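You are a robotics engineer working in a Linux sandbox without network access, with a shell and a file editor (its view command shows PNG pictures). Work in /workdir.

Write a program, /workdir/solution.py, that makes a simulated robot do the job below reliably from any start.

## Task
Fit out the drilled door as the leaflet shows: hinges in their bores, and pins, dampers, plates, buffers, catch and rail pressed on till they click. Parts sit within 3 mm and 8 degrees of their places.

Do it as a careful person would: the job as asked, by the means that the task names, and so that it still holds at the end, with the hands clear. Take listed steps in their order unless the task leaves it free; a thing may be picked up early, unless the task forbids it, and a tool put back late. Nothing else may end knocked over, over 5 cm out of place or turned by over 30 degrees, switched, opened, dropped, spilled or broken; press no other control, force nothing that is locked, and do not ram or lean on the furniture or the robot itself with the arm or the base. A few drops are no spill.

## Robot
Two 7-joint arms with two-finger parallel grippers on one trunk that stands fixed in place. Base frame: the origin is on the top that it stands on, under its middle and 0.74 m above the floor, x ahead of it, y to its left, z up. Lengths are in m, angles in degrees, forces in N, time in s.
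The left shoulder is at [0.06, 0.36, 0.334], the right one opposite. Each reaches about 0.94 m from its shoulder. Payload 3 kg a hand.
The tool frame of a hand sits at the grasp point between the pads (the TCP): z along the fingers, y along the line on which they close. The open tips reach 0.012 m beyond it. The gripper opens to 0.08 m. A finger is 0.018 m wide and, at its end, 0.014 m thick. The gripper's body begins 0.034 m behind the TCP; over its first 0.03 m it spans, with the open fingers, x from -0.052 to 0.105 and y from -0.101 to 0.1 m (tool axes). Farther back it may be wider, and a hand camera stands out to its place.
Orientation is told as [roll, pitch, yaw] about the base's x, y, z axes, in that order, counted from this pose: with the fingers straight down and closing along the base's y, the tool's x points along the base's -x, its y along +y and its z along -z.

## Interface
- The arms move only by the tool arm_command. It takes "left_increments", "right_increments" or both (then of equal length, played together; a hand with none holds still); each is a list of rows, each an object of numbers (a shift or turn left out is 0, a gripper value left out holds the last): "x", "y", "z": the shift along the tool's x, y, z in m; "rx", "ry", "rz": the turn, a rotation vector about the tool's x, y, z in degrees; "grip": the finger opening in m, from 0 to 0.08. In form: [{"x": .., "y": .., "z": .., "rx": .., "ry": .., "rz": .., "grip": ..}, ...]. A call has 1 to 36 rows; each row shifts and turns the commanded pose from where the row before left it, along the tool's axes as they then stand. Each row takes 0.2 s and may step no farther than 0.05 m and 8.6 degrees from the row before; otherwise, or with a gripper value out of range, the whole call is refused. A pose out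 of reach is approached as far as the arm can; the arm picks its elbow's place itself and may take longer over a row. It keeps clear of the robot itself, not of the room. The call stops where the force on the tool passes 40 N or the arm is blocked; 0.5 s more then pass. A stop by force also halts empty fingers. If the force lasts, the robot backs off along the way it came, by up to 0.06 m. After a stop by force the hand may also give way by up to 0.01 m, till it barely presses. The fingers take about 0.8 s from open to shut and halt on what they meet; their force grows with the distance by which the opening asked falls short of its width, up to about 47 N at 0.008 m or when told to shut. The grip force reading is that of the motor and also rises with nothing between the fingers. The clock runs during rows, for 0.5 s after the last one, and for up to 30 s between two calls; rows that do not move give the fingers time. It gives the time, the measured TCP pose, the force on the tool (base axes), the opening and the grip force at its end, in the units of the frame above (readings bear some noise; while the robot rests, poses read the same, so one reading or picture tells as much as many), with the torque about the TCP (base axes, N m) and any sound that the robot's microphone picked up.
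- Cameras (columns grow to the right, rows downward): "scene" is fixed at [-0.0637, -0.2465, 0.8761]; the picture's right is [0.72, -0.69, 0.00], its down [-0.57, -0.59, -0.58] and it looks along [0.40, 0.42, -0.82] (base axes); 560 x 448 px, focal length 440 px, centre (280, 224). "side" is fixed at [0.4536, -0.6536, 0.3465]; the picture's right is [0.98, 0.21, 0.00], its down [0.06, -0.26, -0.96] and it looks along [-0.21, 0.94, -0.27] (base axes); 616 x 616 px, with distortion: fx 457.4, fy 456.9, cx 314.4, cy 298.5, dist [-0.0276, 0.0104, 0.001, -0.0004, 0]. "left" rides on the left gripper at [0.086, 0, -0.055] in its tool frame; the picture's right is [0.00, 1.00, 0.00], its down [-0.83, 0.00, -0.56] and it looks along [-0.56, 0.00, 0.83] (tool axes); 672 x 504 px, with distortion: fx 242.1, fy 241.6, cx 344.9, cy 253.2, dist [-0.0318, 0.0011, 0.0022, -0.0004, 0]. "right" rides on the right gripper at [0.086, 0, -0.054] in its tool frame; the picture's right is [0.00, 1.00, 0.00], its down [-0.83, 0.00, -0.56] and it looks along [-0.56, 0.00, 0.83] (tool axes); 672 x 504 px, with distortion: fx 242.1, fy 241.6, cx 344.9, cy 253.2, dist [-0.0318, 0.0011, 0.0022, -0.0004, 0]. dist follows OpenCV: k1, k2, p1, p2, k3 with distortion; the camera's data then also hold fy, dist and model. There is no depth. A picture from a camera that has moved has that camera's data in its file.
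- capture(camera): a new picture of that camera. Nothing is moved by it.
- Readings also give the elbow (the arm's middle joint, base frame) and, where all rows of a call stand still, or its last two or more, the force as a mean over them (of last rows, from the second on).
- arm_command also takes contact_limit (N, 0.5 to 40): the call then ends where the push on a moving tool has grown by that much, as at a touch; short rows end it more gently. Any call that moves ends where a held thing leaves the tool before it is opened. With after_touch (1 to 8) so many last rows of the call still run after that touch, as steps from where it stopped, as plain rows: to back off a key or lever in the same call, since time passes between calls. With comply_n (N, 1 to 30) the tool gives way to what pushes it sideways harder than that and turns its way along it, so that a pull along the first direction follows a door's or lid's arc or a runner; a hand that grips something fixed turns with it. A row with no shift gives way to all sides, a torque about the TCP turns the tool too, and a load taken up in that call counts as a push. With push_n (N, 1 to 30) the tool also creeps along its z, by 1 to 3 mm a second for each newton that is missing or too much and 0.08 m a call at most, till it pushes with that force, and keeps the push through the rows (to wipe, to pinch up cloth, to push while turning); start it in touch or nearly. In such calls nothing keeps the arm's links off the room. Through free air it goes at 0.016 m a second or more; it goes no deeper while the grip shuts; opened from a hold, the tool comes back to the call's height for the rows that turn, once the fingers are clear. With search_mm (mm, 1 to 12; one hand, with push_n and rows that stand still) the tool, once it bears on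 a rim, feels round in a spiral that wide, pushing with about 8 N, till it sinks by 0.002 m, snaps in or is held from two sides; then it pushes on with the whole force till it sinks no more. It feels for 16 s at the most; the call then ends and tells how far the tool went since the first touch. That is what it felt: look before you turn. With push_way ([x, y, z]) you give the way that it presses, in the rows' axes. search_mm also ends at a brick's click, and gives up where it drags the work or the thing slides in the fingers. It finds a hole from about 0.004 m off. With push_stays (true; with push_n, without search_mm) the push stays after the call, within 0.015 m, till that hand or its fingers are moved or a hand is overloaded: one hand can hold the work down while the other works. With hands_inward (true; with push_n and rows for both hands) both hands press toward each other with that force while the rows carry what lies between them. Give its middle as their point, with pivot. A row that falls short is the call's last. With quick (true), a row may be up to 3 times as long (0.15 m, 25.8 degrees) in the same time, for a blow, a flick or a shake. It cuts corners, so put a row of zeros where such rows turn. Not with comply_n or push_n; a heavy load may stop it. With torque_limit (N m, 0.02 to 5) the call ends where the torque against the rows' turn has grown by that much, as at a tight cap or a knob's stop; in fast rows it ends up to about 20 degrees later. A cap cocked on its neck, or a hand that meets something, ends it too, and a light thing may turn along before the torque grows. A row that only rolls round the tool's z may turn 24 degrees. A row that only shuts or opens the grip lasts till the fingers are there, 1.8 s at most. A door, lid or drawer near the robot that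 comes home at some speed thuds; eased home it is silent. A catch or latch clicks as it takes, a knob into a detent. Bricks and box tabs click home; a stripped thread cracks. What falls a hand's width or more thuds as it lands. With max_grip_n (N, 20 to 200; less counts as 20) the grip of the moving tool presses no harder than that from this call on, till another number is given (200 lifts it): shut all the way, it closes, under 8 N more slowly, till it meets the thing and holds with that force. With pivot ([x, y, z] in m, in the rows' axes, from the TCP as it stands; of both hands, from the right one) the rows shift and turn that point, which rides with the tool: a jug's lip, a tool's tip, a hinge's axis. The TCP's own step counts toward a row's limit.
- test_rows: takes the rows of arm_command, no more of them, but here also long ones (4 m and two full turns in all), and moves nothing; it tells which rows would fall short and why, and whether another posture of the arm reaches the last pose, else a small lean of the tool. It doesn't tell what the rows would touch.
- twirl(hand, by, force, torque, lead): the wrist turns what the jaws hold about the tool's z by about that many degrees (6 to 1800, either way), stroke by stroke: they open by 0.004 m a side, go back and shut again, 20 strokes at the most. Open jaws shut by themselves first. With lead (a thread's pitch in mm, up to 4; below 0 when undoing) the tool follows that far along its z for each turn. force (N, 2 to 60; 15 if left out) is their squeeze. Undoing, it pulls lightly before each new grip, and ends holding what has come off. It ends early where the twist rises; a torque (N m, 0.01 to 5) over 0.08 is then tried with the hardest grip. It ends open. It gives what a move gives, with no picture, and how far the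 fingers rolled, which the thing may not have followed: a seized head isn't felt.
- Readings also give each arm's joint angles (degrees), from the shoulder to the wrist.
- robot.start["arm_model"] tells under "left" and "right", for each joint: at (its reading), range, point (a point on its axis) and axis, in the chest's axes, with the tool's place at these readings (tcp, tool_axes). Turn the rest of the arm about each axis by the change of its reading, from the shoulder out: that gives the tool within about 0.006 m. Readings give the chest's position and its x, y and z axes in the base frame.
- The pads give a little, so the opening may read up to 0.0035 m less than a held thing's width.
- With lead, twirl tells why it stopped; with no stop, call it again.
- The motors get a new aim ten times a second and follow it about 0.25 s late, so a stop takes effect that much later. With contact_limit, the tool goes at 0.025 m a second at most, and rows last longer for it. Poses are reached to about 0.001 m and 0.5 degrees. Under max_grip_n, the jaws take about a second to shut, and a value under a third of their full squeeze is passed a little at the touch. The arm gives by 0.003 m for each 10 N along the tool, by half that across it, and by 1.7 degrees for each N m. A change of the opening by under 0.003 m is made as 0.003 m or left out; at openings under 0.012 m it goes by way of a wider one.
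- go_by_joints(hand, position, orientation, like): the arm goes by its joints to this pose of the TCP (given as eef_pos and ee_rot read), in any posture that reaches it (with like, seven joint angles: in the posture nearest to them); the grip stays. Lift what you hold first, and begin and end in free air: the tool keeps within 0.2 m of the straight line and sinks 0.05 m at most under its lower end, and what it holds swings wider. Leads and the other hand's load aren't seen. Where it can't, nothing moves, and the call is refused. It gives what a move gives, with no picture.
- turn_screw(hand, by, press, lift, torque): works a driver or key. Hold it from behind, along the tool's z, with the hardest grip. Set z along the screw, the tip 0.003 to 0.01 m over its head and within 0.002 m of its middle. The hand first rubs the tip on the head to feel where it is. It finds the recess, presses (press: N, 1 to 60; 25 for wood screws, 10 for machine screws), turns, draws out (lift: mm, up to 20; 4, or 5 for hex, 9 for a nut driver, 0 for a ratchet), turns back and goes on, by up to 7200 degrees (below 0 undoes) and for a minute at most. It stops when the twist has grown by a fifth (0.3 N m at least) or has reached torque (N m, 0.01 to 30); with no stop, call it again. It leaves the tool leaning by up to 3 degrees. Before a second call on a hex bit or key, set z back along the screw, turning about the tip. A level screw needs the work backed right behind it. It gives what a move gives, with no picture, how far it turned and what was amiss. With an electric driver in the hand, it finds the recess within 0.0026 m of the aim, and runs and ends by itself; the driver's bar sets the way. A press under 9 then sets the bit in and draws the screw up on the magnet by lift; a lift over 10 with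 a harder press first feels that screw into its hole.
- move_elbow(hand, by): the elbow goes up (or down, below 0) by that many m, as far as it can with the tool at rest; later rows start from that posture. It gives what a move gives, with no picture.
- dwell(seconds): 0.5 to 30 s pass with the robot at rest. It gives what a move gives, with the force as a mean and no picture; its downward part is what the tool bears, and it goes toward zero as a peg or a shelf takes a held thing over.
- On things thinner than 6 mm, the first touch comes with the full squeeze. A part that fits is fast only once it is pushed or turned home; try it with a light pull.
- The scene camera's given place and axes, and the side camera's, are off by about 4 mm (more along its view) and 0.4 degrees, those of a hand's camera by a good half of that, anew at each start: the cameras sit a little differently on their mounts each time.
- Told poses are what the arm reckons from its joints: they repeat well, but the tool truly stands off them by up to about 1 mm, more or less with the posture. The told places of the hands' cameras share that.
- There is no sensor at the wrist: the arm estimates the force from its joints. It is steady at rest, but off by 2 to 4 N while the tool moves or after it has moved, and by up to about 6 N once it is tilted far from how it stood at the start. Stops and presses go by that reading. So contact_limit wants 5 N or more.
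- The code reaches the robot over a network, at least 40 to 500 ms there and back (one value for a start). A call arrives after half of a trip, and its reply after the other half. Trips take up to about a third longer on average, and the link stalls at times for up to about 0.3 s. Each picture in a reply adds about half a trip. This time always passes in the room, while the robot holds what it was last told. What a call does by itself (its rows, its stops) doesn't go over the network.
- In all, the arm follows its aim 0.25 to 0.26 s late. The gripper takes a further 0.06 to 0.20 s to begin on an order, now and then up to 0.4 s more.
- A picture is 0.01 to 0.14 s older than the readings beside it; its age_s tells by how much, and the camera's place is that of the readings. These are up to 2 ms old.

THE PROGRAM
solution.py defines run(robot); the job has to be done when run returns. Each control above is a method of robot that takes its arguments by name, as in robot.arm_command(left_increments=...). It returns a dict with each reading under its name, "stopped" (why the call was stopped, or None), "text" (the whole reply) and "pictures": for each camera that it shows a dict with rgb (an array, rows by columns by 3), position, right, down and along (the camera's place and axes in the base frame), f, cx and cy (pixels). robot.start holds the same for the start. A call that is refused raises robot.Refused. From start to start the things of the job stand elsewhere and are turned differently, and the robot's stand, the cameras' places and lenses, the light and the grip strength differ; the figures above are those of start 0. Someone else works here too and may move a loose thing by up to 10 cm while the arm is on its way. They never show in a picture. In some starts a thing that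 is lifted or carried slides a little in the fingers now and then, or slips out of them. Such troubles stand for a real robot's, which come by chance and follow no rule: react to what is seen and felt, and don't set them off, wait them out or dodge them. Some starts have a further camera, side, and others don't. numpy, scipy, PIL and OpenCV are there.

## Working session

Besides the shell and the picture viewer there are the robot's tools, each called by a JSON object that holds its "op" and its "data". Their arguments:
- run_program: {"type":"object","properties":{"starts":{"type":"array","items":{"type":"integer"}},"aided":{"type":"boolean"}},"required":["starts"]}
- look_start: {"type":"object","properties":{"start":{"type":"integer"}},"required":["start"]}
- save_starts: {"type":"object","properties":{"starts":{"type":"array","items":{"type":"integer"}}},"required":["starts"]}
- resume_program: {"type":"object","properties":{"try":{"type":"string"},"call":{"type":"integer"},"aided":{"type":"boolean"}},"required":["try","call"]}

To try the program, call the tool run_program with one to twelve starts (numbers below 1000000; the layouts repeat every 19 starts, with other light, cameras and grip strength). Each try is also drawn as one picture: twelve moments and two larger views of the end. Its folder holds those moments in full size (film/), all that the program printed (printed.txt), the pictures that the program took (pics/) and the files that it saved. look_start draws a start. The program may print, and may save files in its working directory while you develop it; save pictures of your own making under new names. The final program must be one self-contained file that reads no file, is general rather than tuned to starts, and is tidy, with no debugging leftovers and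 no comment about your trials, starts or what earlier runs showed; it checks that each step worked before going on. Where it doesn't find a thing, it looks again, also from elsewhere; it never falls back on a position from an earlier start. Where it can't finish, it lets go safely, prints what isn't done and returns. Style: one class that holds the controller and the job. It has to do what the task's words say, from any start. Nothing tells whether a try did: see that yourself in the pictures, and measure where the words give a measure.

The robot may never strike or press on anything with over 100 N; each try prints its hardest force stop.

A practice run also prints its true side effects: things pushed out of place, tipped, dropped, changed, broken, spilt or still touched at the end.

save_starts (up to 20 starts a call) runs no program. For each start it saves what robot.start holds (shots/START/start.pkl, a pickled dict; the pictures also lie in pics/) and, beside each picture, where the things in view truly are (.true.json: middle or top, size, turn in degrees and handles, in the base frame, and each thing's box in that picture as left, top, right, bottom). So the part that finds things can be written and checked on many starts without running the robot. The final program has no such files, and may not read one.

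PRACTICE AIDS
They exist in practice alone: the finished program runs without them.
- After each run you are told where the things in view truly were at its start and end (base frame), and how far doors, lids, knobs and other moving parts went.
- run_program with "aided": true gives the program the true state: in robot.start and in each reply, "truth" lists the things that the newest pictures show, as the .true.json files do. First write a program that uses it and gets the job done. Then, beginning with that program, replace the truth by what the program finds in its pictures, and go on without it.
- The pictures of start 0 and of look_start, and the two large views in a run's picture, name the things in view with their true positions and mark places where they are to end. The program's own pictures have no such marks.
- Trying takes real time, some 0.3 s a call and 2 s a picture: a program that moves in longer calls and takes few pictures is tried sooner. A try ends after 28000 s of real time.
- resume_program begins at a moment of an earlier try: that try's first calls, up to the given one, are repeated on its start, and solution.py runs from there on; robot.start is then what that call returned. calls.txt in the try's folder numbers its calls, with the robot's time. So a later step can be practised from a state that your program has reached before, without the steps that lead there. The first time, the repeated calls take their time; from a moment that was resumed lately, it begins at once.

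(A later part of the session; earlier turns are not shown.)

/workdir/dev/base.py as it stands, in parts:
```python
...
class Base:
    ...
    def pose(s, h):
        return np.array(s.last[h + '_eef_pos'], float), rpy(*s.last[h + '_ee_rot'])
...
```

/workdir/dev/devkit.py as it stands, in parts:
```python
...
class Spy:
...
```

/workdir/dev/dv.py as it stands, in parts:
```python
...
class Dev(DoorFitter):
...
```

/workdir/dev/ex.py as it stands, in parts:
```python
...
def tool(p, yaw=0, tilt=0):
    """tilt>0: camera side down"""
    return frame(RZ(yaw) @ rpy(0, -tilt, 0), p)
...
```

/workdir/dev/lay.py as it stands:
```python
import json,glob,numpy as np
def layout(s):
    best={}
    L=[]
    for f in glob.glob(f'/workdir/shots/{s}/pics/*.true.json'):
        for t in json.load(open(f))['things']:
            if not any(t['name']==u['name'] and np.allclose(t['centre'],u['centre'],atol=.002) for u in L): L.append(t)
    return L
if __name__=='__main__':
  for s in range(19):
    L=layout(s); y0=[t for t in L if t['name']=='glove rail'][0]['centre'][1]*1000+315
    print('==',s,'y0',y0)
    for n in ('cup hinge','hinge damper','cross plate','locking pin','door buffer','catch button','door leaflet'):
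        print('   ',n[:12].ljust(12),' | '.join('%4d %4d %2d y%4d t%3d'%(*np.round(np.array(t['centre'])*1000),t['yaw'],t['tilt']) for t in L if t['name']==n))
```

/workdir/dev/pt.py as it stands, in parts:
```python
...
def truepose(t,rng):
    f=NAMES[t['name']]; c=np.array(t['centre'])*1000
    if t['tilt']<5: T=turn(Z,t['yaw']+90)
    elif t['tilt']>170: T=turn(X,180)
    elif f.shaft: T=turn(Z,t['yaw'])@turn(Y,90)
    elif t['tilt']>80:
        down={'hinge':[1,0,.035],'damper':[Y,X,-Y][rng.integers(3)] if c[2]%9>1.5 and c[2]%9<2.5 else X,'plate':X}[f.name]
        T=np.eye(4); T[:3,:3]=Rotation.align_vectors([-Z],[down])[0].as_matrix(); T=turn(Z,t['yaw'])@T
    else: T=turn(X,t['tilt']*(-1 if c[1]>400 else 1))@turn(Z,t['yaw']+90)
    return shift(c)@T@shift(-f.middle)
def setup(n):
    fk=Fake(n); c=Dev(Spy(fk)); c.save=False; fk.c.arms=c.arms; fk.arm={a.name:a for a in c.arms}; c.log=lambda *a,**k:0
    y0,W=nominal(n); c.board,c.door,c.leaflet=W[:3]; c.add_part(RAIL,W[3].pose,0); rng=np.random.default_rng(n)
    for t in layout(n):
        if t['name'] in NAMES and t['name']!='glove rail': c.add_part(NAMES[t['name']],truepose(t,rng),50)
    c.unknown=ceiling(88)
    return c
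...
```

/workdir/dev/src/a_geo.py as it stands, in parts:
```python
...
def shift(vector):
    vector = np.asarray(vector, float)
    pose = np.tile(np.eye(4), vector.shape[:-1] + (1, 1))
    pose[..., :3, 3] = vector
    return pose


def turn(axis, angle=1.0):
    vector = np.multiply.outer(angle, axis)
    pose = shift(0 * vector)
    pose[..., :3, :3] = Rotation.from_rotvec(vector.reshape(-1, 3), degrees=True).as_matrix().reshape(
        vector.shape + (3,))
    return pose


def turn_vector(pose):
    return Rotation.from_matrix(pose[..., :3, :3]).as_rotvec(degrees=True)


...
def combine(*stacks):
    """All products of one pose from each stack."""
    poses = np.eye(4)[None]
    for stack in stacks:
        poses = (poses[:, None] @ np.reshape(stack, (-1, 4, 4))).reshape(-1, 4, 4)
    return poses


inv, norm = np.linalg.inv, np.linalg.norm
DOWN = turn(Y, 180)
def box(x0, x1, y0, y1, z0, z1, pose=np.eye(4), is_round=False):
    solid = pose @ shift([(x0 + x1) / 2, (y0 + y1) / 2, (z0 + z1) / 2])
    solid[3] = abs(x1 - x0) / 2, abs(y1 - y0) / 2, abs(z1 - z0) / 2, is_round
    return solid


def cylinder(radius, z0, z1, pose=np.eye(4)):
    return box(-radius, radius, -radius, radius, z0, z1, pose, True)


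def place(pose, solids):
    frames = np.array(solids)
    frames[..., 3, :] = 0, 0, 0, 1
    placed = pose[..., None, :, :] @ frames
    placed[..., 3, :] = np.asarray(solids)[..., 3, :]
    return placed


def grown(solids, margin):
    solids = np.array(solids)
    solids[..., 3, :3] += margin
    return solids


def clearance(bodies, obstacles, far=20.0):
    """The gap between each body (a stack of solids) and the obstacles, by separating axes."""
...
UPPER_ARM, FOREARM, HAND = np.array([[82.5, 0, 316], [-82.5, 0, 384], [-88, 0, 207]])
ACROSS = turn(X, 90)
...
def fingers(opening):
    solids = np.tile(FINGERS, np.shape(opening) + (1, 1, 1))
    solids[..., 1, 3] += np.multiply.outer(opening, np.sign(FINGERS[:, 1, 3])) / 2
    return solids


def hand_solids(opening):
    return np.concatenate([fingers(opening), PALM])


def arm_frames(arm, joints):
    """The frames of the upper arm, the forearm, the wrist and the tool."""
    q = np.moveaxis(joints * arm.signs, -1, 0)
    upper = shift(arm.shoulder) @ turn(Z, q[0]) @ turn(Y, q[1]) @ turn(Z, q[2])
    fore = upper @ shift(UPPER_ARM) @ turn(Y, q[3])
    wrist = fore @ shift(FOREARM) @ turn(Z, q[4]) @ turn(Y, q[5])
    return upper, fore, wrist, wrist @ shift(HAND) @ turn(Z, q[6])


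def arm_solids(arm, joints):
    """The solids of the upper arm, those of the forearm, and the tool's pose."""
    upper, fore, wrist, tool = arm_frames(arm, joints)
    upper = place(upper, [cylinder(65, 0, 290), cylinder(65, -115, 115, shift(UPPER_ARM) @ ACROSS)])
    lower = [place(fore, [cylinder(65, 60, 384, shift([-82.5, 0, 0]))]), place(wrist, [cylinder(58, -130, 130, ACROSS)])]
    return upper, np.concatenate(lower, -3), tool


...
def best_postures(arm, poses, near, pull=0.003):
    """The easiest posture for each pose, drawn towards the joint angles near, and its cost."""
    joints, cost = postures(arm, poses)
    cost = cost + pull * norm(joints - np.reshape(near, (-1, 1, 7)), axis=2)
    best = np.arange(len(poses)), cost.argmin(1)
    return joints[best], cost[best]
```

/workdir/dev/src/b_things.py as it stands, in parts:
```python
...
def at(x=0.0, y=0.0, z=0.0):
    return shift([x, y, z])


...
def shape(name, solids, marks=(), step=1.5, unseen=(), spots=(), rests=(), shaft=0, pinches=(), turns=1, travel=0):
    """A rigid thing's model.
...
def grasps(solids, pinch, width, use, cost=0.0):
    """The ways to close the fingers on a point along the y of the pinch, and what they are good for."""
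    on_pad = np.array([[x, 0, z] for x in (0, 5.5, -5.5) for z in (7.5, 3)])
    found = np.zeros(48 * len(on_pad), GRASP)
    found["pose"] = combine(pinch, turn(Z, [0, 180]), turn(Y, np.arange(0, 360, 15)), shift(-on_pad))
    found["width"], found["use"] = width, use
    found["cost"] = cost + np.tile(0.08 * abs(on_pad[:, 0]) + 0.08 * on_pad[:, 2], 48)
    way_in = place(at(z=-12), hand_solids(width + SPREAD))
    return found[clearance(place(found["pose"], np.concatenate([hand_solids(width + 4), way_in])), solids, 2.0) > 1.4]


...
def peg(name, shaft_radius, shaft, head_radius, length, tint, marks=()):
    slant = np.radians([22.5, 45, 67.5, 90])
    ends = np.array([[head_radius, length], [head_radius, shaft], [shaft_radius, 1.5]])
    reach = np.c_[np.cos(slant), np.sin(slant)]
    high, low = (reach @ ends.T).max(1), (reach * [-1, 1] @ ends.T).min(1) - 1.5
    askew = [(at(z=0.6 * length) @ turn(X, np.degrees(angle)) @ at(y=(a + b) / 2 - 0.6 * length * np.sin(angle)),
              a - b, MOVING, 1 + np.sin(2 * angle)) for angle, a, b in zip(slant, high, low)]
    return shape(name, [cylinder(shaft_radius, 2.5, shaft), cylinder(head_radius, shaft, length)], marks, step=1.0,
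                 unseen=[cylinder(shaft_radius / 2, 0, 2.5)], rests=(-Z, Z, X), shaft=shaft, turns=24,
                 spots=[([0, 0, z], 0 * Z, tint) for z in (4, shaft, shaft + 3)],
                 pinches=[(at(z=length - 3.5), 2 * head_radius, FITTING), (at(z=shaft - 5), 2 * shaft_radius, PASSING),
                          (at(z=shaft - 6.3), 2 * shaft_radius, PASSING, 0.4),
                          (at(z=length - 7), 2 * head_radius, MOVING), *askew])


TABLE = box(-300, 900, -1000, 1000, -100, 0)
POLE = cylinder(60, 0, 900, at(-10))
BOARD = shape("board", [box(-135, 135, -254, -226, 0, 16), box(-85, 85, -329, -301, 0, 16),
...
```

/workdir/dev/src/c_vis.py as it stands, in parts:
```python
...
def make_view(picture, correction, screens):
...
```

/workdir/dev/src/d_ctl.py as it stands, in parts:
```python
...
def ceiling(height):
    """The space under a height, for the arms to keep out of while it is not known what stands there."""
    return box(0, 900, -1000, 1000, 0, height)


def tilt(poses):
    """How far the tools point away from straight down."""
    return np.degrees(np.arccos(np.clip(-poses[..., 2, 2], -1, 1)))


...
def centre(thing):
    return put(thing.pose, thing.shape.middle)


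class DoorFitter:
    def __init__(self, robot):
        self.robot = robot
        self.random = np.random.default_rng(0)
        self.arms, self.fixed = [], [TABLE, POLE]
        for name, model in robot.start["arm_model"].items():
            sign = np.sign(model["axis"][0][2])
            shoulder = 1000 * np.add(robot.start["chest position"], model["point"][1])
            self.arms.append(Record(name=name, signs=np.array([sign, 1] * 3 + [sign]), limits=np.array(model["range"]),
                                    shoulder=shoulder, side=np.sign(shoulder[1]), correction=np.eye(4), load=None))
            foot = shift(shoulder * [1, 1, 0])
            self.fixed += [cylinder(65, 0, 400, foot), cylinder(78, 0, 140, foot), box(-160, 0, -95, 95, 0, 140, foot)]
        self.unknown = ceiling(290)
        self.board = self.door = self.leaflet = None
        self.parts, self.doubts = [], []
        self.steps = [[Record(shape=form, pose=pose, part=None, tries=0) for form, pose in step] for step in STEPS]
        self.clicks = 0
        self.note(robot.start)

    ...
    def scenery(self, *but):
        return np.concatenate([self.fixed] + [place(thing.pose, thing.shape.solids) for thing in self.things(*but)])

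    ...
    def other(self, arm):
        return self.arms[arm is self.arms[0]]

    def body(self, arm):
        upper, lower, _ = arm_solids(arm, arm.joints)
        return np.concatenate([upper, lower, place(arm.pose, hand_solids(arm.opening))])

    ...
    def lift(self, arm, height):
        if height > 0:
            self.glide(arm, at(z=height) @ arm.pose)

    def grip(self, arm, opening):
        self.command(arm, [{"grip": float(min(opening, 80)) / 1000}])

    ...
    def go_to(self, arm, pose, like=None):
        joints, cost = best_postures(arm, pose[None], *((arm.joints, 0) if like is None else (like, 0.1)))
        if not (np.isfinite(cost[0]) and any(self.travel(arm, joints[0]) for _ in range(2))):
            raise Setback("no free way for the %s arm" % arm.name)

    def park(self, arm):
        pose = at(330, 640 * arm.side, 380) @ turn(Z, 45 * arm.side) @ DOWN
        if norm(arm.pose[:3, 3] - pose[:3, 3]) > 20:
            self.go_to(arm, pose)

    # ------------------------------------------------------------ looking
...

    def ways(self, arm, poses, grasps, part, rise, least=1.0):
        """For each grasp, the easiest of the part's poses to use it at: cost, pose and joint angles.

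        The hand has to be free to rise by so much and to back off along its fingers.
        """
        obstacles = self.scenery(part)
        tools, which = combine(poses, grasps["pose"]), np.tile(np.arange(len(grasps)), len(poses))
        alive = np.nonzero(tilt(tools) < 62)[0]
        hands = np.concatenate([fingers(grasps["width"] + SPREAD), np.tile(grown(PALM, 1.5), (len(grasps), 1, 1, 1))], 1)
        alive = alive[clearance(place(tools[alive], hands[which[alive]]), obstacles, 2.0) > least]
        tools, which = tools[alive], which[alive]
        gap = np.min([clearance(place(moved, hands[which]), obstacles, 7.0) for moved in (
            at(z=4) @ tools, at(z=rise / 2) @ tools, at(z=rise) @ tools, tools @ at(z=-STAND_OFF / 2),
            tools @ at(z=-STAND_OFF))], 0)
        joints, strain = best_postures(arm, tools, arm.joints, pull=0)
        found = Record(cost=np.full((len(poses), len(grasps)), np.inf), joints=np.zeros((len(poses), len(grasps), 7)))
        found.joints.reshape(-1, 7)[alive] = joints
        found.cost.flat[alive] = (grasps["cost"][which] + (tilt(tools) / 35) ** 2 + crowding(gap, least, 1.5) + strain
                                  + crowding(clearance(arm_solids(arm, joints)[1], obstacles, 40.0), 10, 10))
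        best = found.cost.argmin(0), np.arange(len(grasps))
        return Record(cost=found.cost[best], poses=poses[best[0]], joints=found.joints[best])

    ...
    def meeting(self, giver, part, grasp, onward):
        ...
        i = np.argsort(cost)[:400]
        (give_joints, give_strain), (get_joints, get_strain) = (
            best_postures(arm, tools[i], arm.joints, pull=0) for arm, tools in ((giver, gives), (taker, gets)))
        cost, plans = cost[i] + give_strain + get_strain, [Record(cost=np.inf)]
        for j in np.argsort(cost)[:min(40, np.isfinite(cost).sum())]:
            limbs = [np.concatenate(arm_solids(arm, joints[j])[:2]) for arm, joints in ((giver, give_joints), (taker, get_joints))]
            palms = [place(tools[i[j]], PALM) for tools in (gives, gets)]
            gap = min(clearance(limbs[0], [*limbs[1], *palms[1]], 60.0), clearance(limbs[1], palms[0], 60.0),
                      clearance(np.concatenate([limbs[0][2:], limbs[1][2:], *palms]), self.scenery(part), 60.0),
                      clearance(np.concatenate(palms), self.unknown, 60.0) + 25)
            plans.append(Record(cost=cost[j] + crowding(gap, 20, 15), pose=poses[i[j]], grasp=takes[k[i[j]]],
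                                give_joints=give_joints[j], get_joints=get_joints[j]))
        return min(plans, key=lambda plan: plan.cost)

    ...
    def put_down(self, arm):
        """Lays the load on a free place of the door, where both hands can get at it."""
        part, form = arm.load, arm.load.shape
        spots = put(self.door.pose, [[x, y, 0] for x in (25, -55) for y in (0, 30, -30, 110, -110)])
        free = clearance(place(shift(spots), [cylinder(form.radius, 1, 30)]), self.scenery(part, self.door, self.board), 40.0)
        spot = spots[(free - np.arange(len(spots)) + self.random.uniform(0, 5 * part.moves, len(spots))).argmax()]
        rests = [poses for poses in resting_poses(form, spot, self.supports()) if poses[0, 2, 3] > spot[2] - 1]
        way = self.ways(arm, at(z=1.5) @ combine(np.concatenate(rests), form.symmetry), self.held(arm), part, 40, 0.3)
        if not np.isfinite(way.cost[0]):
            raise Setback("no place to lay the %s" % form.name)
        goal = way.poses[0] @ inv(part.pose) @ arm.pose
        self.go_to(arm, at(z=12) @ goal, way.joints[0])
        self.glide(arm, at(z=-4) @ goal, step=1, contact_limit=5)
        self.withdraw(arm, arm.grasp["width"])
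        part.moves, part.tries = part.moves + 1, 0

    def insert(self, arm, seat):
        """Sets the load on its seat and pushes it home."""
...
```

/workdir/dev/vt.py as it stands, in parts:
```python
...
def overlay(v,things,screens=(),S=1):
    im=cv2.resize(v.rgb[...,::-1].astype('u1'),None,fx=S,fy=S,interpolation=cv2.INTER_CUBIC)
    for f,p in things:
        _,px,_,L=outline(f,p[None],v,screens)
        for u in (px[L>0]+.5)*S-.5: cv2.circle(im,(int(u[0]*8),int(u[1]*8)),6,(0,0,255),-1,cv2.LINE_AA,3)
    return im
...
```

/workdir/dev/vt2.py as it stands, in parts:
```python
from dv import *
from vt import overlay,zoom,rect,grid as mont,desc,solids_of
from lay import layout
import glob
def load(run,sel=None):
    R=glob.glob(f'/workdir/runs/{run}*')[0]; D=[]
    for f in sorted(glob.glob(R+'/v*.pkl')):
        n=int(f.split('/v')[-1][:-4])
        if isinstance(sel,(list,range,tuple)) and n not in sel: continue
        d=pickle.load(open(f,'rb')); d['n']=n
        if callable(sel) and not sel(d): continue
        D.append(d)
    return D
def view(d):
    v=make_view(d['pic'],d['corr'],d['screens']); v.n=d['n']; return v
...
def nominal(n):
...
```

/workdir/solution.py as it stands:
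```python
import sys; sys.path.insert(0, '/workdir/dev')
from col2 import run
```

```bash
cd /workdir/dev && python3 - <<'EOF'
s=open('pt.py').read()
s=s.replace("return shift(c)@T@shift(-f.middle)","return shift(c)@T@shift(-f.middle+1.25*Z*(f.shaft>0))")
open('pt.py','w').write(s)
EOF
cat > /tmp/d1.py <<'EOF'
import sys; sys.path.insert(0,'/workdir/dev')
from pt import *
def diag(n,xy):
    c=setup(n); part=min(c.parts,key=lambda p:norm(centre(p)[:2]-xy)); form=part.shape; grasps=form.grasps
    ob=c.scenery(part); poses=part.pose@form.symmetry
    tools, which = combine(poses, grasps["pose"]), np.tile(np.arange(len(grasps)), len(poses))
    alive = np.nonzero(tilt(tools) < 62)[0]
    gf=clearance(place(tools[alive],fingers(grasps['width']+SPREAD)[which[alive]]),ob,5.); gp=clearance(place(tools[alive],grown(PALM,1.5)),ob,5.)
    ok=(gf>1)&(gp>1)
    print(n,form.name,centre(part),'alive',len(alive),'fingers',(gf>1).sum(),'palm',(gp>1).sum(),'both',ok.sum(),'best',np.minimum(gf,gp).max().round(1),'uses',np.bincount(grasps['use'][which[alive[ok]]],minlength=3))
    for arm in c.arms:
        j,s=best_postures(arm,tools[alive[ok]],arm.joints,0); f=np.isfinite(s)
        g=clearance(arm_solids(arm,j[f])[1],ob,40.)
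        print('   ',arm.name,'ik',f.sum(),'arm gap',g.max().round() if f.any() else None)
for n,xy in((4,(136,-248)),(4,(320,-242)),(0,(307,-149)),(3,(207,-381)),(13,(63,68))): diag(n,xy)
for f in SMALL_PARTS+(RAIL,): print(f.name,len(f.grasps),np.bincount(f.grasps['use']))
EOF
cd /tmp; python3 d1.py
```

```text
4 pin [ 135.9 -246.8    6. ] alive 11808 fingers 150 palm 33 both 0 best 0.7 uses [0 0 0]
    left ik 0 arm gap None
    right ik 0 arm gap None
4 pin [ 321.2 -241.7   15. ] alive 11808 fingers 50 palm 19 both 0 best -0.7 uses [0 0 0]
    left ik 0 arm gap None
    right ik 0 arm gap None
0 buffer [ 307.2 -147.8   16. ] alive 11736 fingers 4 palm 144 both 0 best -1.7 uses [0 0 0]
    left ik 0 arm gap None
    right ik 0 arm gap None
3 pin [ 205.8 -380.5   15. ] alive 11808 fingers 6 palm 12 both 0 best -3.3 uses [0 0 0]
    left ik 0 arm gap None
    right ik 0 arm gap None
13 pin [63.4 66.8  6. ] alive 11808 fingers 178 palm 13 both 0 best -0.4 uses [0 0 0]
    left ik 0 arm gap None
    right ik 0 arm gap None
hinge 574 [  0 198 376]
damper 1458 [  0 882 576]
plate 902 [  0 520 382]
pin 1758 [1440   30  288]
buffer 1750 [1440   22  288]
catch 1750 [1440   22  288]
rail 344 [  0 258  86]
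```

View /workdir/shots/4/pics/000_side.png

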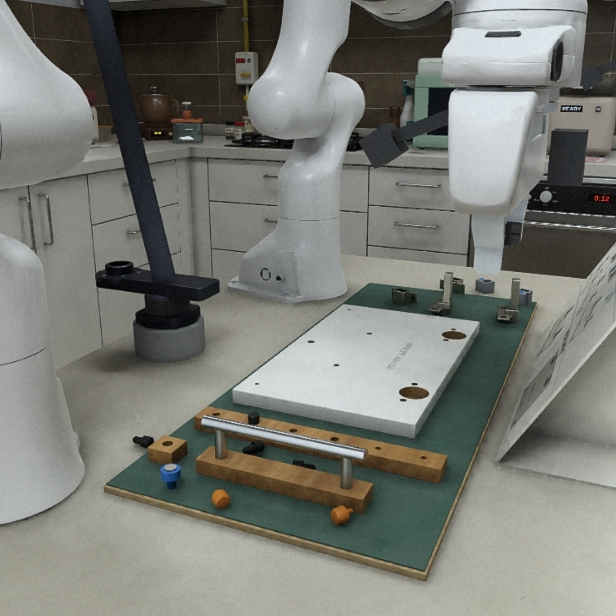

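```bash
cat > /tmp/d2.py <<'EOF'
import sys; sys.path.insert(0,'/workdir/dev')
from vt2 import *
st=pickle.load(open('/workdir/shots/4/start.pkl','rb'))
c=DoorFitter(Record(start=st))
cand=[cylinder(48,0,95,at(0)),box(-85,62,-42,42,95,120),cylinder(26,0,900,at(0,0,100)@turn(Y,-13))]
for a in c.arms:
    foot=shift(a.shoulder*[1,1,0]); cand+=[cylinder(74,0,30,foot),cylinder(64,0,400,foot),box(-156,0,-95,95,0,100,foot)]
F=shape('x',cand,step=6)
ims=[]
for cam in ('side','scene'):
    v=make_view(st['pictures'][cam],np.eye(4),np.zeros((0,4,4))); ims.append(overlay(v,[(F,np.eye(4))],S=1.5))
ims[0]=ims[0][:830,:620]; ims[1]=ims[1][:, :700]
mont(ims,2)
EOF
cd /tmp; python3 d2.py
```

```text
(no output)
```

View /workdir/pics/a.png

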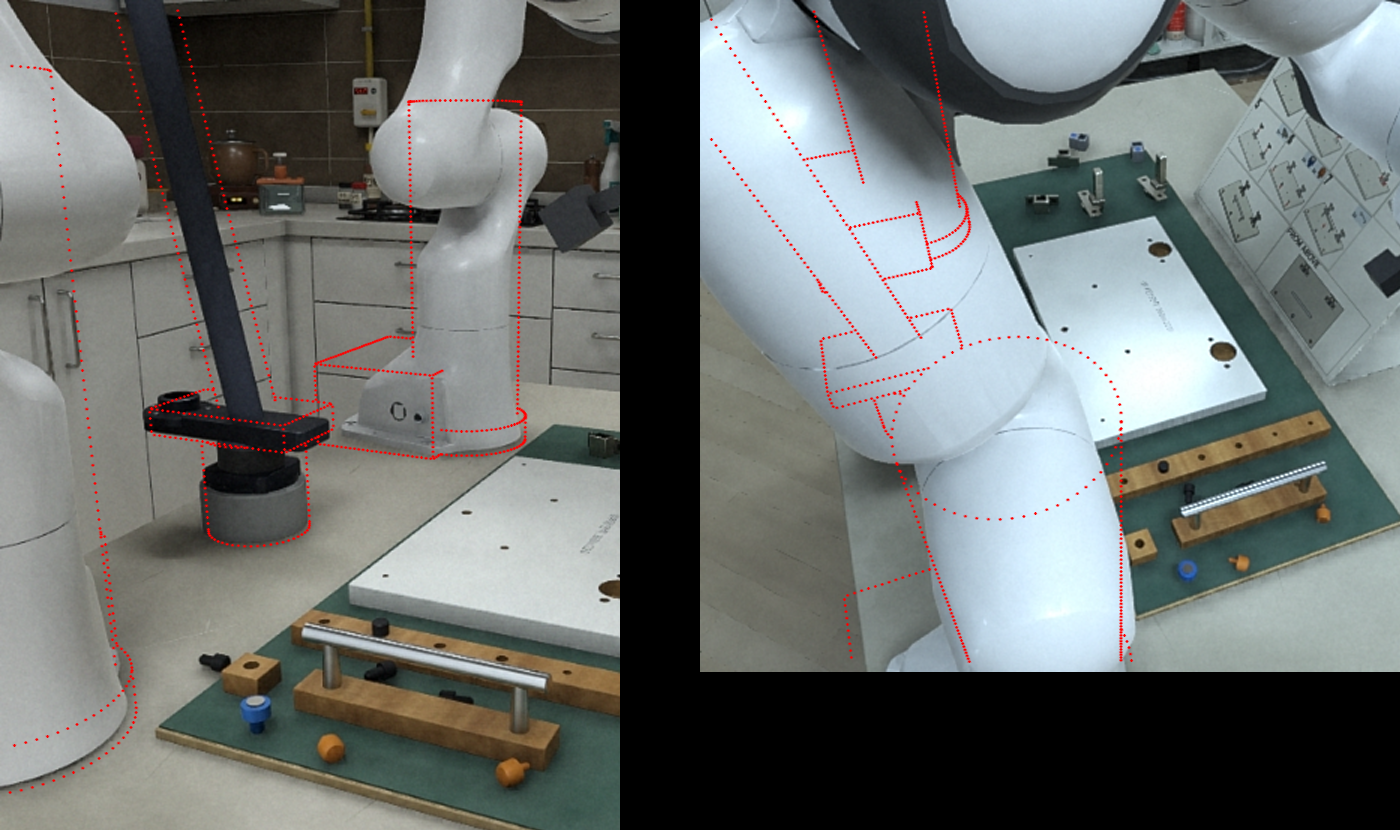

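```bash
cat > /tmp/d2.py <<'EOF'
import sys; sys.path.insert(0,'/workdir/dev')
from vt2 import *
cand=[cylinder(48,0,95,at(0)),box(-85,62,-42,42,95,120),cylinder(26,0,900,at(0,0,100)@turn(Y,-13))]
F=shape('x',cand,step=6)
ims=[]
for n in (0,1,3,7,9,13):
    st=pickle.load(open(f'/workdir/shots/{n}/start.pkl','rb')); print(n,st['pictures']['scene']['position'],st['chest position'])
    v=make_view(st['pictures']['scene'],np.eye(4),np.zeros((0,4,4))); ims.append(overlay(v,[(F,np.eye(4))],S=.8))
mont(ims,3)
EOF
cd /tmp; python3 d2.py
```

```text
0 [-0.1 -0.2  0.9] [0.0003, 0.0001, 0.3339]
1 [-0.2 -0.3  0.8] [-0.0001, -0.0001, 0.3339]
3 [ 0.9 -0.7  0.7] [0.0, 0.0003, 0.334]
7 [ 0.2 -0.6  0.7] [0.0, -0.0, 0.3341]
9 [ 0.5 -0.5  0.7] [0.0, -0.0001, 0.334]
13 [0.3 0.1 1.1] [-0.0001, -0.0001, 0.334]
```

View /workdir/pics/a.png

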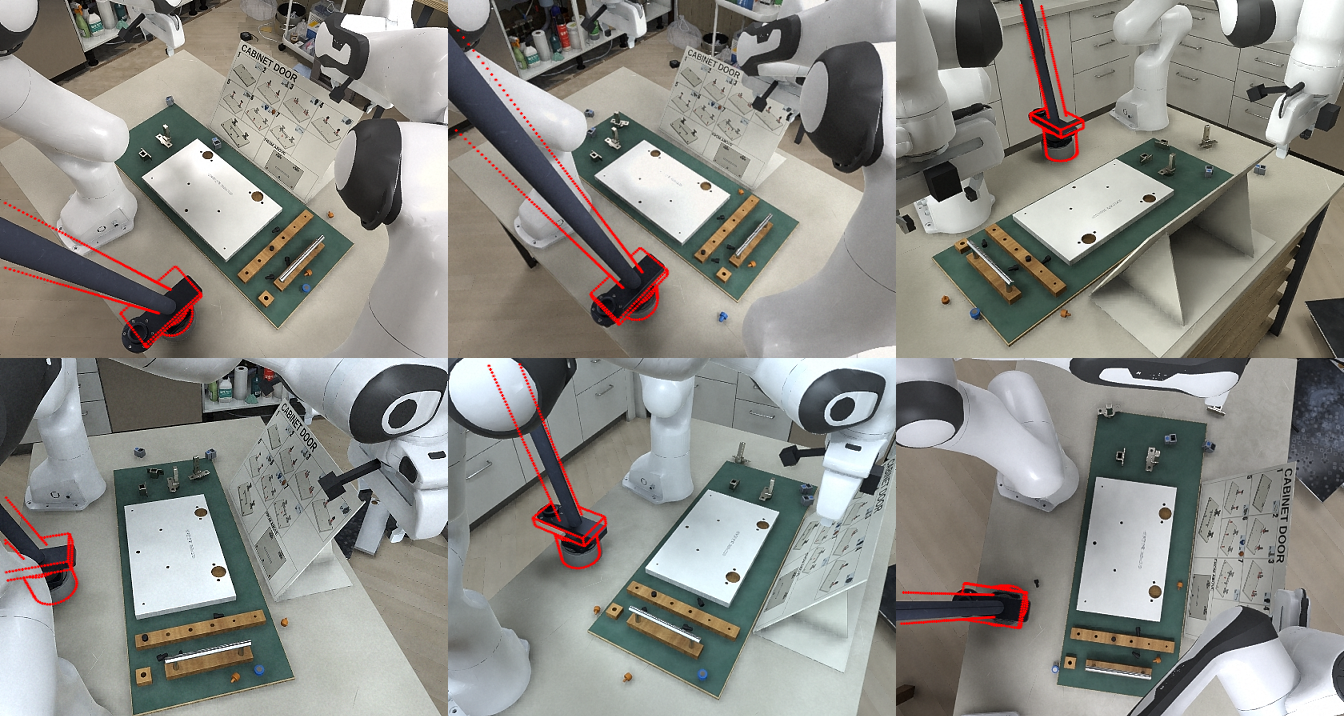

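```bash
cd /workdir/dev/src && python3 - <<'EOF'
s=open('b_things.py').read()
s=s.replace("POLE = cylinder(60, 0, 900, at(-10))","TRUNK = [cylinder(48, 0, 95), box(-95, 62, -40, 40, 90, 122), cylinder(28, 0, 900, at(z=100) @ turn(Y, -14.5))]")
s=s.replace("for z in (7.5, 3)])","for z in (8.5, 3.5)])")
s=s.replace("slant = np.radians([22.5, 45, 67.5, 90])","slant = np.radians(np.arange(7.5, 91, 7.5))")
open('b_things.py','w').write(s)
s=open('a_geo.py').read()
s=s.replace('''    """The frames of the upper arm, the forearm, the wrist and the tool."""
    q = np.moveaxis(joints * arm.signs, -1, 0)
    upper = shift(arm.shoulder) @ turn(Z, q[0]) @ turn(Y, q[1]) @ turn(Z, q[2])
''','''    """The frames of the shoulder, the upper arm, the forearm, the wrist and the tool."""
    q = np.moveaxis(joints * arm.signs, -1, 0)
    shoulder = shift(arm.shoulder) @ turn(Z, q[0])
    upper = shoulder @ turn(Y, q[1]) @ turn(Z, q[2])
''').replace("    return upper, fore, wrist, wrist @","    return shoulder, upper, fore, wrist, wrist @")
s=s.replace('''    upper, fore, wrist, tool = arm_frames(arm, joints)
    upper = place(upper, [cylinder(65, 0, 290), cylinder(65, -115, 115, shift(UPPER_ARM) @ ACROSS)])
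''','''    shoulder, upper, fore, wrist, tool = arm_frames(arm, joints)
    upper = [place(shoulder, [cylinder(60, -125, 125, ACROSS)]),
             place(upper, [cylinder(65, 0, 290), cylinder(65, -115, 115, shift(UPPER_ARM) @ ACROSS)])]
''').replace("    return upper, np.concatenate(lower, -3), tool","    return np.concatenate(upper, -3), np.concatenate(lower, -3), tool")
open('a_geo.py','w').write(s)
s=open('d_ctl.py').read()
import re
s=re.sub(r"(arm_frames\([^()]*\))\[3\]",r"\1[-1]",s)
s=s.replace("[TABLE, POLE]","[TABLE, *TRUNK]")
s=s.replace("[cylinder(65, 0, 400, foot), cylinder(78, 0, 140, foot), box(-160, 0, -95, 95, 0, 140, foot)]","[cylinder(66, 0, 280, foot), cylinder(75, 0, 30, foot), box(-160, 0, -95, 95, 0, 120, foot)]")
s=s.replace("limbs[0][2:], limbs[1][2:]","limbs[0][3:], limbs[1][3:]")
open('d_ctl.py','w').write(s)
s=open('../fake.py').read().replace("q)[3]","q)[-1]"); open('../fake.py','w').write(s)
EOF
cat > /workdir/dev/e1.py <<'EOF'
from dv import *
def probe(c,arm,start,d,n,tag):
    ch=inv(arm.pose)@start; sp=turn_vector(ch)
    rows=[dict(zip(("x","y","z","rx","ry","rz"),np.r_[ch[:3,3]/1000,sp].tolist()))]
    dl=start[:3,:3].T@np.array(d,float)
    rows+=[dict(zip("xyz",(dl/1000).tolist()))]*n
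    r=c.robot._r.test_rows(**{arm.name+'_increments':rows})
    gaps=[float(clearance(place(shift(np.array(d)*k)@start,hand_solids(arm.opening)),[*c.fixed[1:],*c.body(c.other(arm))],99.)) for k in range(n+1)]
    print(tag,r['text'][:420]); print('    my gaps',[round(g) for g in gaps[::2]])
def run(robot):
    c=Dev(Spy(robot)); L,R=c.arms
    for a in c.arms: c.lift(a,350-a.pose[2,3]); c.grip(a,14)
    c.park(R); c.unknown=ceiling(100)
    c.go_to(L,at(300,-50,300)@turn(Z,-45)@DOWN)
    probe(c,L,at(200,-220,20)@turn(Z,-45)@DOWN,(-3,-3,0),24,'palm end to other base')
    probe(c,L,at(200,-220,20)@turn(Z,45)@DOWN,(-3,-3,0),30,'camera to other base')
    probe(c,L,at(170,-250,20)@turn(Z,-135)@DOWN,(-3,-3,0),24,'box to other base')
    probe(c,L,at(130,100,20)@turn(Z,-135)@DOWN,(-3,-2,0),30,'box to trunk')
    # hand to hand
    part=at(300,0,230)
    c.go_to(L,at(330,200,300)@DOWN)
    for gy,ty in ((0,0),):
        c.go_to(R,part@turn(X,45)@DOWN@turn(Z,90)@at(z=-8.5))
        for k in (0,90,180,270):
            T=part@turn(X,-45)@DOWN@turn(Z,k)
            try: c.go_to(L,T@at(z=-90))
            except Setback as e: print(k,e); continue
            probe(c,L,T@at(z=-70),T[:3,2]*2,34,'hand to hand %d'%k)
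EOF
cd /workdir; printf "import sys; sys.path.insert(0,'/workdir/dev')\nfrom e1 import run\n" > solution.py
```

```text
(no output)
```

{"op": "run_program", "data": {"starts": [4], "aided": true}}

```text
start 4: the program ran to its end; ended at 49 s after 29 calls; force stops 0; side effects: none; picture: runs/010_start4/film.png
truly, at the start (base frame, m): cup hinge middle [0.43, 0.299, 0.044], turned -81.0 degrees; cup hinge middle [0.325, 0.295, 0.044], turned -90.0 degrees; hinge damper middle [0.44, 0.404, 0.02], turned -15.0 degrees; cross plate middle [0.25, 0.319, 0.021], turned -18.0 degrees; hinge damper middle [0.362, 0.48, 0.011], turned -127.0 degrees; cross plate middle [0.319, 0.426, 0.021], turned 159.0 degrees; locking pin middle [0.136, -0.248, 0.006], turned 93.0 degrees; locking pin middle [0.241, -0.195, 0.024], turned -90.0 degrees; locking pin middle [0.258, -0.229, 0.015], turned -118.0 degrees; locking pin middle [0.32, -0.242, 0.015], turned 14.0 degrees; door buffer middle [0.383, -0.299, 0.016], turned -136.0 degrees; door buffer middle [0.273, -0.319, 0.016], turned -29.0 degrees; catch button middle [0.218, -0.314, 0.02], turned 174.0 degrees; glove rail middle [0.31, -0.27, 0.04], turned 0.0 degrees; door leaflet middle [0.583, 0.071, 0.133], turned -91.0 degrees; green kit board middle [0.31, 0.045, 0.013], turned -90.0 degrees
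truly, at the end (base frame, m): cup hinge middle [0.43, 0.299, 0.044], turned -81.0 degrees; cup hinge middle [0.325, 0.295, 0.044], turned -90.0 degrees; hinge damper middle [0.44, 0.404, 0.02], turned -15.0 degrees; cross plate middle [0.25, 0.319, 0.021], turned -18.0 degrees; hinge damper middle [0.362, 0.48, 0.011], turned -127.0 degrees; cross plate middle [0.319, 0.426, 0.021], turned 159.0 degrees; locking pin middle [0.136, -0.248, 0.006], turned 93.0 degrees; locking pin middle [0.241, -0.195, 0.024], turned -90.0 degrees; locking pin middle [0.258, -0.229, 0.015], turned -118.0 degrees; locking pin middle [0.32, -0.242, 0.015], turned 14.0 degrees; door buffer middle [0.383, -0.299, 0.016], turned -136.0 degrees; door buffer middle [0.273, -0.319, 0.016], turned -29.0 degrees; catch button middle [0.218, -0.314, 0.02], turned 174.0 degrees; glove rail middle [0.31, -0.27, 0.04], turned 0.0 degrees; drilled door middle [0.29, 0.045, 0.018], turned -90.0 degrees; green kit board middle [0.31, 0.045, 0.013], turned -90.0 degrees
palm end to other base left hand would fall short: row 1, 2, 3, 4, 5, 6, 7, 8, 9, 10, 11, 12, 13, 14, 15, 16, 17, 18, 19, 20, 21, 22, 23, 24, 25 (row 1: the arm would meet the robot's body; short by 0.02 m and 0.0 degrees; no clear posture reaches the last pose from here)
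    my gaps [21, 13, 4, -4, -13, -21, -30, -38, -42, -50, -59, -67, -76]
camera to other base left hand would fall short: row 1, 2, 3, 4, 5, 6, 7, 8, 9, 10, 11, 12, 13, 14, 15, 16, 17, 18, 19, 20, 21, 22, 23, 24, 25, 26, 27, 28, 29, 30, 31 (row 1: the arm would meet the robot's body; short by 0.03 m and 8.0 degrees; no clear posture reaches the last pose from here)
    my gaps [19, 10, 2, -7, -15, -24, -32, -41, -49, -58, -66, -75, -83, -83, -82, -76]
box to other base left hand would fall short: row 1, 2, 3, 4, 5, 6, 7, 8, 9, 10, 11, 12, 13, 14, 15, 16, 17, 18, 19, 20, 21, 22, 23, 24, 25 (row 1: the arm would meet the other arm; short by 0.047 m and 11.0 degrees; no clear posture reaches the last pose from here)
    my gaps [-21, -30, -38, -41, -41, -41, -41, -41, -41, -42, -50, -59, -67]
box to trunk left hand would fall short: row 24, 25, 26, 27, 28, 29, 30, 31 (row 24: the arm would meet the robot's body; short by 0.003 m and 0.0 degrees; no clear posture reaches the last pose from here)
    my gaps [36, 28, 21, 14, 7, 0, -7, -13, -13, -13, -14, -21, -28, -35, -42, -46]
hand to hand 0 every row is in reach
    my gaps [-11, -15, -19, -23, -27, -31, -35, -38, -35, -31, -27, -31, -35, -39, -43, -47, -51, -51]
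hand to hand 90 every row is in reach
    my gaps [7, 4, 1, -3, -6, -6, -6, -6, -6, -6, -6, -6, -6, -6, -7, -11, -13, -13]
hand to hand 180 every row is in reach
    my gaps [-12, -16, -20, -24, -28, -32, -36, -38, -34, -30, -28, -32, -36, -40, -44, -48, -51, -51]
hand to hand 270 every row is in reach
    my gaps [6, 2, -1, -4, -8, -11, -14, -17, -21, -23, -26, -28, -29, -27, -27, -27, -27, -27]
```

```bash
cat > /workdir/dev/e1.py <<'EOF'
from dv import *
import re
def probe(c,arm,start,d,n):
    ch=inv(arm.pose)@start; sp=turn_vector(ch)
    rows=[dict(zip(("x","y","z","rx","ry","rz"),np.r_[ch[:3,3]/1000,sp].tolist()))]
    dl=start[:3,:3].T@np.array(d,float)
    rows+=[dict(zip("xyz",(dl/1000).tolist()))]*n
    t=c.robot._r.test_rows(**{arm.name+'_increments':rows})['text']
    m=re.search(r'\(row (\d+): ([^;]*);',t)
    return (int(m[1])-1,m[2]) if m else (n+1,'free')
def run(robot):
    c=Dev(Spy(robot)); L,R=c.arms; out=[]
    for a in c.arms: c.lift(a,350-a.pose[2,3]); c.grip(a,14)
    c.park(R); c.unknown=ceiling(100)
    c.go_to(L,at(300,-50,300)@turn(Z,-45)@DOWN)
    for az in (0,20,40,60,80):
        u=put(turn(Z,az),X); line_=[]
        for z,tl in ((15,0),(15,25),(60,0)):
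            for yaw,far in ((0,260),(-90,260),(-180,215)):
                # yaw 0: camera toward base
                T=shift([60,-360,z]+u*far)@turn(Z,az)@turn(Y,tl)@turn(Z,yaw)@DOWN
                k,why=probe(c,L,T,-4*u,35)
                T=shift(-4*u*k)@T
                g=float(clearance(place(T,hand_solids(14)),c.fixed[1:],99.))
                line_.append('%d(%s %d)'%(far-4*k,why.replace('the arm would meet the ','')[:7],g)); out.append((az,z,tl,yaw,T,why))
        print(az,' '.join(line_))
    pickle.dump((out,R.joints),open('probe.pkl','wb'))
EOF
```

```text
(no output)
```

{"op": "run_program", "data": {"starts": [4], "aided": true}}

```text
start 4: the program ran to its end; ended at 29 s after 52 calls; force stops 0; side effects: none; picture: runs/011_start4/film.png
truly, at the start (base frame, m): cup hinge middle [0.43, 0.299, 0.044], turned -81.0 degrees; cup hinge middle [0.325, 0.295, 0.044], turned -90.0 degrees; hinge damper middle [0.44, 0.404, 0.02], turned -15.0 degrees; cross plate middle [0.25, 0.319, 0.021], turned -18.0 degrees; hinge damper middle [0.362, 0.48, 0.011], turned -127.0 degrees; cross plate middle [0.319, 0.426, 0.021], turned 159.0 degrees; locking pin middle [0.136, -0.248, 0.006], turned 93.0 degrees; locking pin middle [0.241, -0.195, 0.024], turned -90.0 degrees; locking pin middle [0.258, -0.229, 0.015], turned -118.0 degrees; locking pin middle [0.32, -0.242, 0.015], turned 14.0 degrees; door buffer middle [0.383, -0.299, 0.016], turned -136.0 degrees; door buffer middle [0.273, -0.319, 0.016], turned -29.0 degrees; catch button middle [0.218, -0.314, 0.02], turned 174.0 degrees; glove rail middle [0.31, -0.27, 0.04], turned 0.0 degrees; door leaflet middle [0.583, 0.071, 0.133], turned -91.0 degrees; green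 kit board middle [0.31, 0.045, 0.013], turned -90.0 degrees
truly, at the end (base frame, m): cup hinge middle [0.43, 0.299, 0.044], turned -81.0 degrees; cup hinge middle [0.325, 0.295, 0.044], turned -90.0 degrees; hinge damper middle [0.44, 0.404, 0.02], turned -15.0 degrees; cross plate middle [0.25, 0.319, 0.021], turned -18.0 degrees; hinge damper middle [0.362, 0.48, 0.011], turned -127.0 degrees; cross plate middle [0.319, 0.426, 0.021], turned 159.0 degrees; locking pin middle [0.136, -0.248, 0.006], turned 93.0 degrees; locking pin middle [0.241, -0.195, 0.024], turned -90.0 degrees; locking pin middle [0.258, -0.229, 0.015], turned -118.0 degrees; locking pin middle [0.32, -0.242, 0.015], turned 14.0 degrees; door buffer middle [0.383, -0.299, 0.016], turned -136.0 degrees; door buffer middle [0.273, -0.319, 0.016], turned -29.0 degrees; catch button middle [0.218, -0.314, 0.02], turned 174.0 degrees; glove rail middle [0.31, -0.27, 0.04], turned 0.0 degrees; drilled door middle [0.29, 0.045, 0.018], turned -90.0 degrees; green kit board middle [0.31, 0.045, 0.013], turned -90.0 degrees
0 208(robot's 28) 200(robot's 21) 151(robot's 21) 168(robot's 29) 172(robot's 25) 127(robot's 26) 220(other a 40) 208(other a 36) 203(other a 73)
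20 208(robot's 28) 204(robot's 25) 151(robot's 21) 168(other a 29) 172(robot's 25) 135(other a 34) 208(other a 28) 204(robot's 32) 163(other a 42)
40 208(robot's 28) 204(robot's 28) 151(other a 27) 168(robot's 29) 172(robot's 25) 127(robot's 26) 208(robot's 28) 204(robot's 32) 179(other a 58)
60 208(robot's 28) 204(robot's 19) 151(robot's 21) 168(robot's 29) 172(robot's 20) 127(robot's 26) 208(robot's 28) 204(robot's 19) 179(other a 47)
80 260(robot's 4) 204(robot's 4) 151(robot's 2) 168(robot's 2) 172(robot's -2) 127(robot's -1) 260(robot's 12) 204(robot's 4) 167(other a 18)
```

```bash
cd /workdir/dev/src && python3 - <<'EOF'
s=open('d_ctl.py').read()
s=s.replace("[cylinder(66, 0, 280, foot), cylinder(75, 0, 30, foot), box(-160, 0, -95, 95, 0, 120, foot)]","[cylinder(66, 0, 280, foot), cylinder(98, 0, 150, foot), box(-160, -40, -95, 95, 0, 120, foot)]")
s=s.replace('''    def ways(self, arm, poses, grasps, part, rise, least=1.0):''','''    def ways(self, arm, poses, grasps, part, rise, least=0.4):''')
s=s.replace("alive = np.nonzero(tilt(tools) < 62)[0]","alive = np.nonzero((tilt(tools) < 50) & (abs(tools[:, 2, 1]) < 0.45))[0]")
s=s.replace("grown(PALM, 1.5)","grown(PALM, 2)")
s=s.replace("part, 40, 0.3)","part, 40, 0.1)")
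s=s.replace('''        joints, strain = best_postures(arm, tools, arm.joints, pull=0)
        found''','''        joints, strain = best_postures(arm, tools, arm.joints, pull=0)
        partner = arm_solids(self.other(arm), self.other(arm).parked)[0]
        found''').replace("clearance(arm_solids(arm, joints)[1], obstacles, 40.0), 10, 10)","clearance(arm_solids(arm, joints)[1], [*obstacles, *partner], 40.0), 5, 10)")
s=s.replace('''        pose = at(330, 640 * arm.side, 380) @ turn(Z, 45 * arm.side) @ DOWN
        if norm(arm.pose[:3, 3] - pose[:3, 3]) > 20:
            self.go_to(arm, pose)
''','''        if abs(arm.joints - arm.parked).max() > 10:
            self.go_to(arm, arm_frames(arm, arm.parked)[-1], arm.parked)
''')
s=s.replace("correction=np.eye(4), load=None))","correction=np.eye(4), load=None,\n                                    parked=np.array([-45, -30, 0, 141, 0, 69, 0.0])))")
open('d_ctl.py','w').write(s)
EOF
cd /tmp && (python3 /workdir/dev/pt.py 4 0 16 > p1.txt 2>&1 & python3 /workdir/dev/pt.py 3 11 15 >p2.txt 2>&1; wait; cat p1.txt p2.txt | grep -v " F [1-4]\.[0-9] " | cut -c1-170)
```

```text
== 4
pin     [ 136. -247.    6.] t 90  no way to take the pin           5s  lFinf lMinf rFinf rMinf
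pin     [ 257. -230.   15.] t 90  left M 23.7 tilt 0 w20.0         6s  lFinf lM24 rFinf rM24
pin     [ 321. -242.   15.] t 90  right M 24.2 tilt 4 w23.8        5s  lFinf lM24 rFinf rM24
buffer  [ 382. -300.   16.] t 90  right M 24.0 tilt 15 w22.0       4s  lFinf lM24 rFinf rM24
buffer  [ 274. -320.   16.] t 90  right M 24.6 tilt 4 w21.8        4s  lFinf lM26 rFinf rM25
catch   [ 218. -314.   21.] t  0  right F 5.5 tilt 15 w18.0        3s  lFinf lM25 rF6 rM24
== 0
hinge   [205. 635.  16.] t 92  left P 9.0 tilt 17 w16.0         1s  lFinf lM22 lPinf lP9 rFinf rMinf
pin     [232. -89.  15.] t 90  left M 23.8 tilt 0 w20.0         6s  lFinf lM24 rFinf rM24
pin     [340. -13.  15.] t 90  right M 21.4 tilt 0 w12.0        9s  lFinf lM22 lPinf lPinf lPinf lPinf lPinf lPinf rFinf rM21 rPinf rPinf rPinf rPinf rPinf rPinf
pin     [294. -92.  15.] t 90  right M 24.2 tilt 0 w22.7        5s  lFinf lM24 rFinf rM24
damper  [433. 322.  20.] t  0  left F 5.1 tilt 0 w30.5          0s  lF5 lM22 rF6 rM23
plate   [130. 549.  10.] t 90  left P 13.0 tilt 0 w21.5         0s  lFinf lM23 lPinf lPinf lP13 lPinf lPinf lPinf rFinf rMinf
buffer  [ 307. -148.   16.] t 90  left M 24.1 tilt 15 w16.8        5s  lFinf lM24 rFinf rM25
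buffer  [491. -86.   7.] t 90  right M 22.6 tilt 0 w14.0        5s  lFinf lM23 lPinf lPinf rFinf rM23 rPinf rPinf
== 16
hinge   [528. 485.  16.] t 92  left P 8.2 tilt 2 w16.0          0s  lFinf lM21 lP8 rFinf rMinf
pin     [ 333. -118.   15.] t 90  left M 22.9 tilt 0 w22.0         4s  lFinf lM23 rFinf rM23
pin     [ 197. -183.   15.] t 90  left M 23.3 tilt 0 w24.1         5s  lFinf lM23 rFinf rM25
buffer  [ 211. -312.    7.] t 90  right M 26.1 tilt 45 w17.9       4s  lFinf lMinf rFinf rM26
buffer  [ 337. -279.   16.] t 90  right P 10.6 tilt 21 w5.0        6s  lFinf lM24 lP11 lP12 rFinf rM23 rP11 rP11 rPinf rPinf
catch   [ 127. -249.   12.] t  0  no way to take the catch         3s  lFinf lMinf rFinf rMinf
== 3
pin     [ 352. -314.   15.] t 90  right P 12.0 tilt 0 w7.0         11s  lFinf lM23 lP13 lP13 lPinf lPinf lP12 rFinf rM23 rP12 rP13 rPinf rPinf
pin     [ 320. -379.   15.] t 90  right M 24.6 tilt 0 w18.1        6s  lFinf lM26 rFinf rM25
pin     [ 206. -381.   15.] t 90  no way to take the pin           6s  lFinf lMinf rFinf rMinf
buffer  [ 486. -369.    7.] t 90  right P 10.3 tilt 0 w5.0         5s  lFinf lMinf rFinf rM22 rP10 rP11
buffer  [ 289. -518.    9.] t180  right P 14.0 tilt 0 w5.0         3s  lFinf lMinf rFinf rM22 rPinf rP14
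== 11
pin     [165. -87.  15.] t 90  left M 23.3 tilt 0 w20.0         5s  lFinf lM23 rFinf rM24
pin     [272. -87.  15.] t 90  right M 23.8 tilt 15 w18.1       5s  lFinf lM24 rFinf rM24
damper  [325. 598.  11.] t 90  left P 10.5 tilt 15 w30.5        1s  lFinf lM21 lPinf lP10 lPinf rFinf rMinf
damper  [127. 534.  11.] t 90  no way to take the damper        0s  lFinf lMinf rFinf rMinf
buffer  [ 270. -165.   16.] t 90  left M 22.3 tilt 0 w20.0         4s  lFinf lM22 rFinf rM23
buffer  [449. -74.  16.] t 90  right P 9.3 tilt 0 w5.0          6s  lFinf lM22 lP11 lP10 lPinf lPinf rFinf rM22 rP10 rP9 rPinf
== 15
pin     [ 223. -171.   15.] t 90  left P 12.2 tilt 0 w7.0          7s  lFinf lM24 lP12 lP12 rFinf rM25
pin     [ 291. -174.   15.] t 90  left M 23.4 tilt 0 w23.1         6s  lFinf lM23 rFinf rM24
pin     [ 343. -189.   15.] t 90  right M 22.6 tilt 30 w12.0       5s  lFinf lM24 lPinf lPinf rFinf rM23 rPinf rPinf
damper  [149. 449.  18.] t 31  no way to take the damper        0s  lFinf lMinf rFinf rMinf
plate   [222. 383.  21.] t  0  left F 5.0 tilt 0 w21.5          0s  lF5 lM23 rFinf rMinf
buffer  [ 509. -151.    7.] t 90  right M 23.7 tilt 15 w22.0       3s  lFinf lM26 rFinf rM24
buffer  [424. -41.  16.] t 90  right M 23.4 tilt 15 w22.3       7s  lFinf lM24 rFinf rM23
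```

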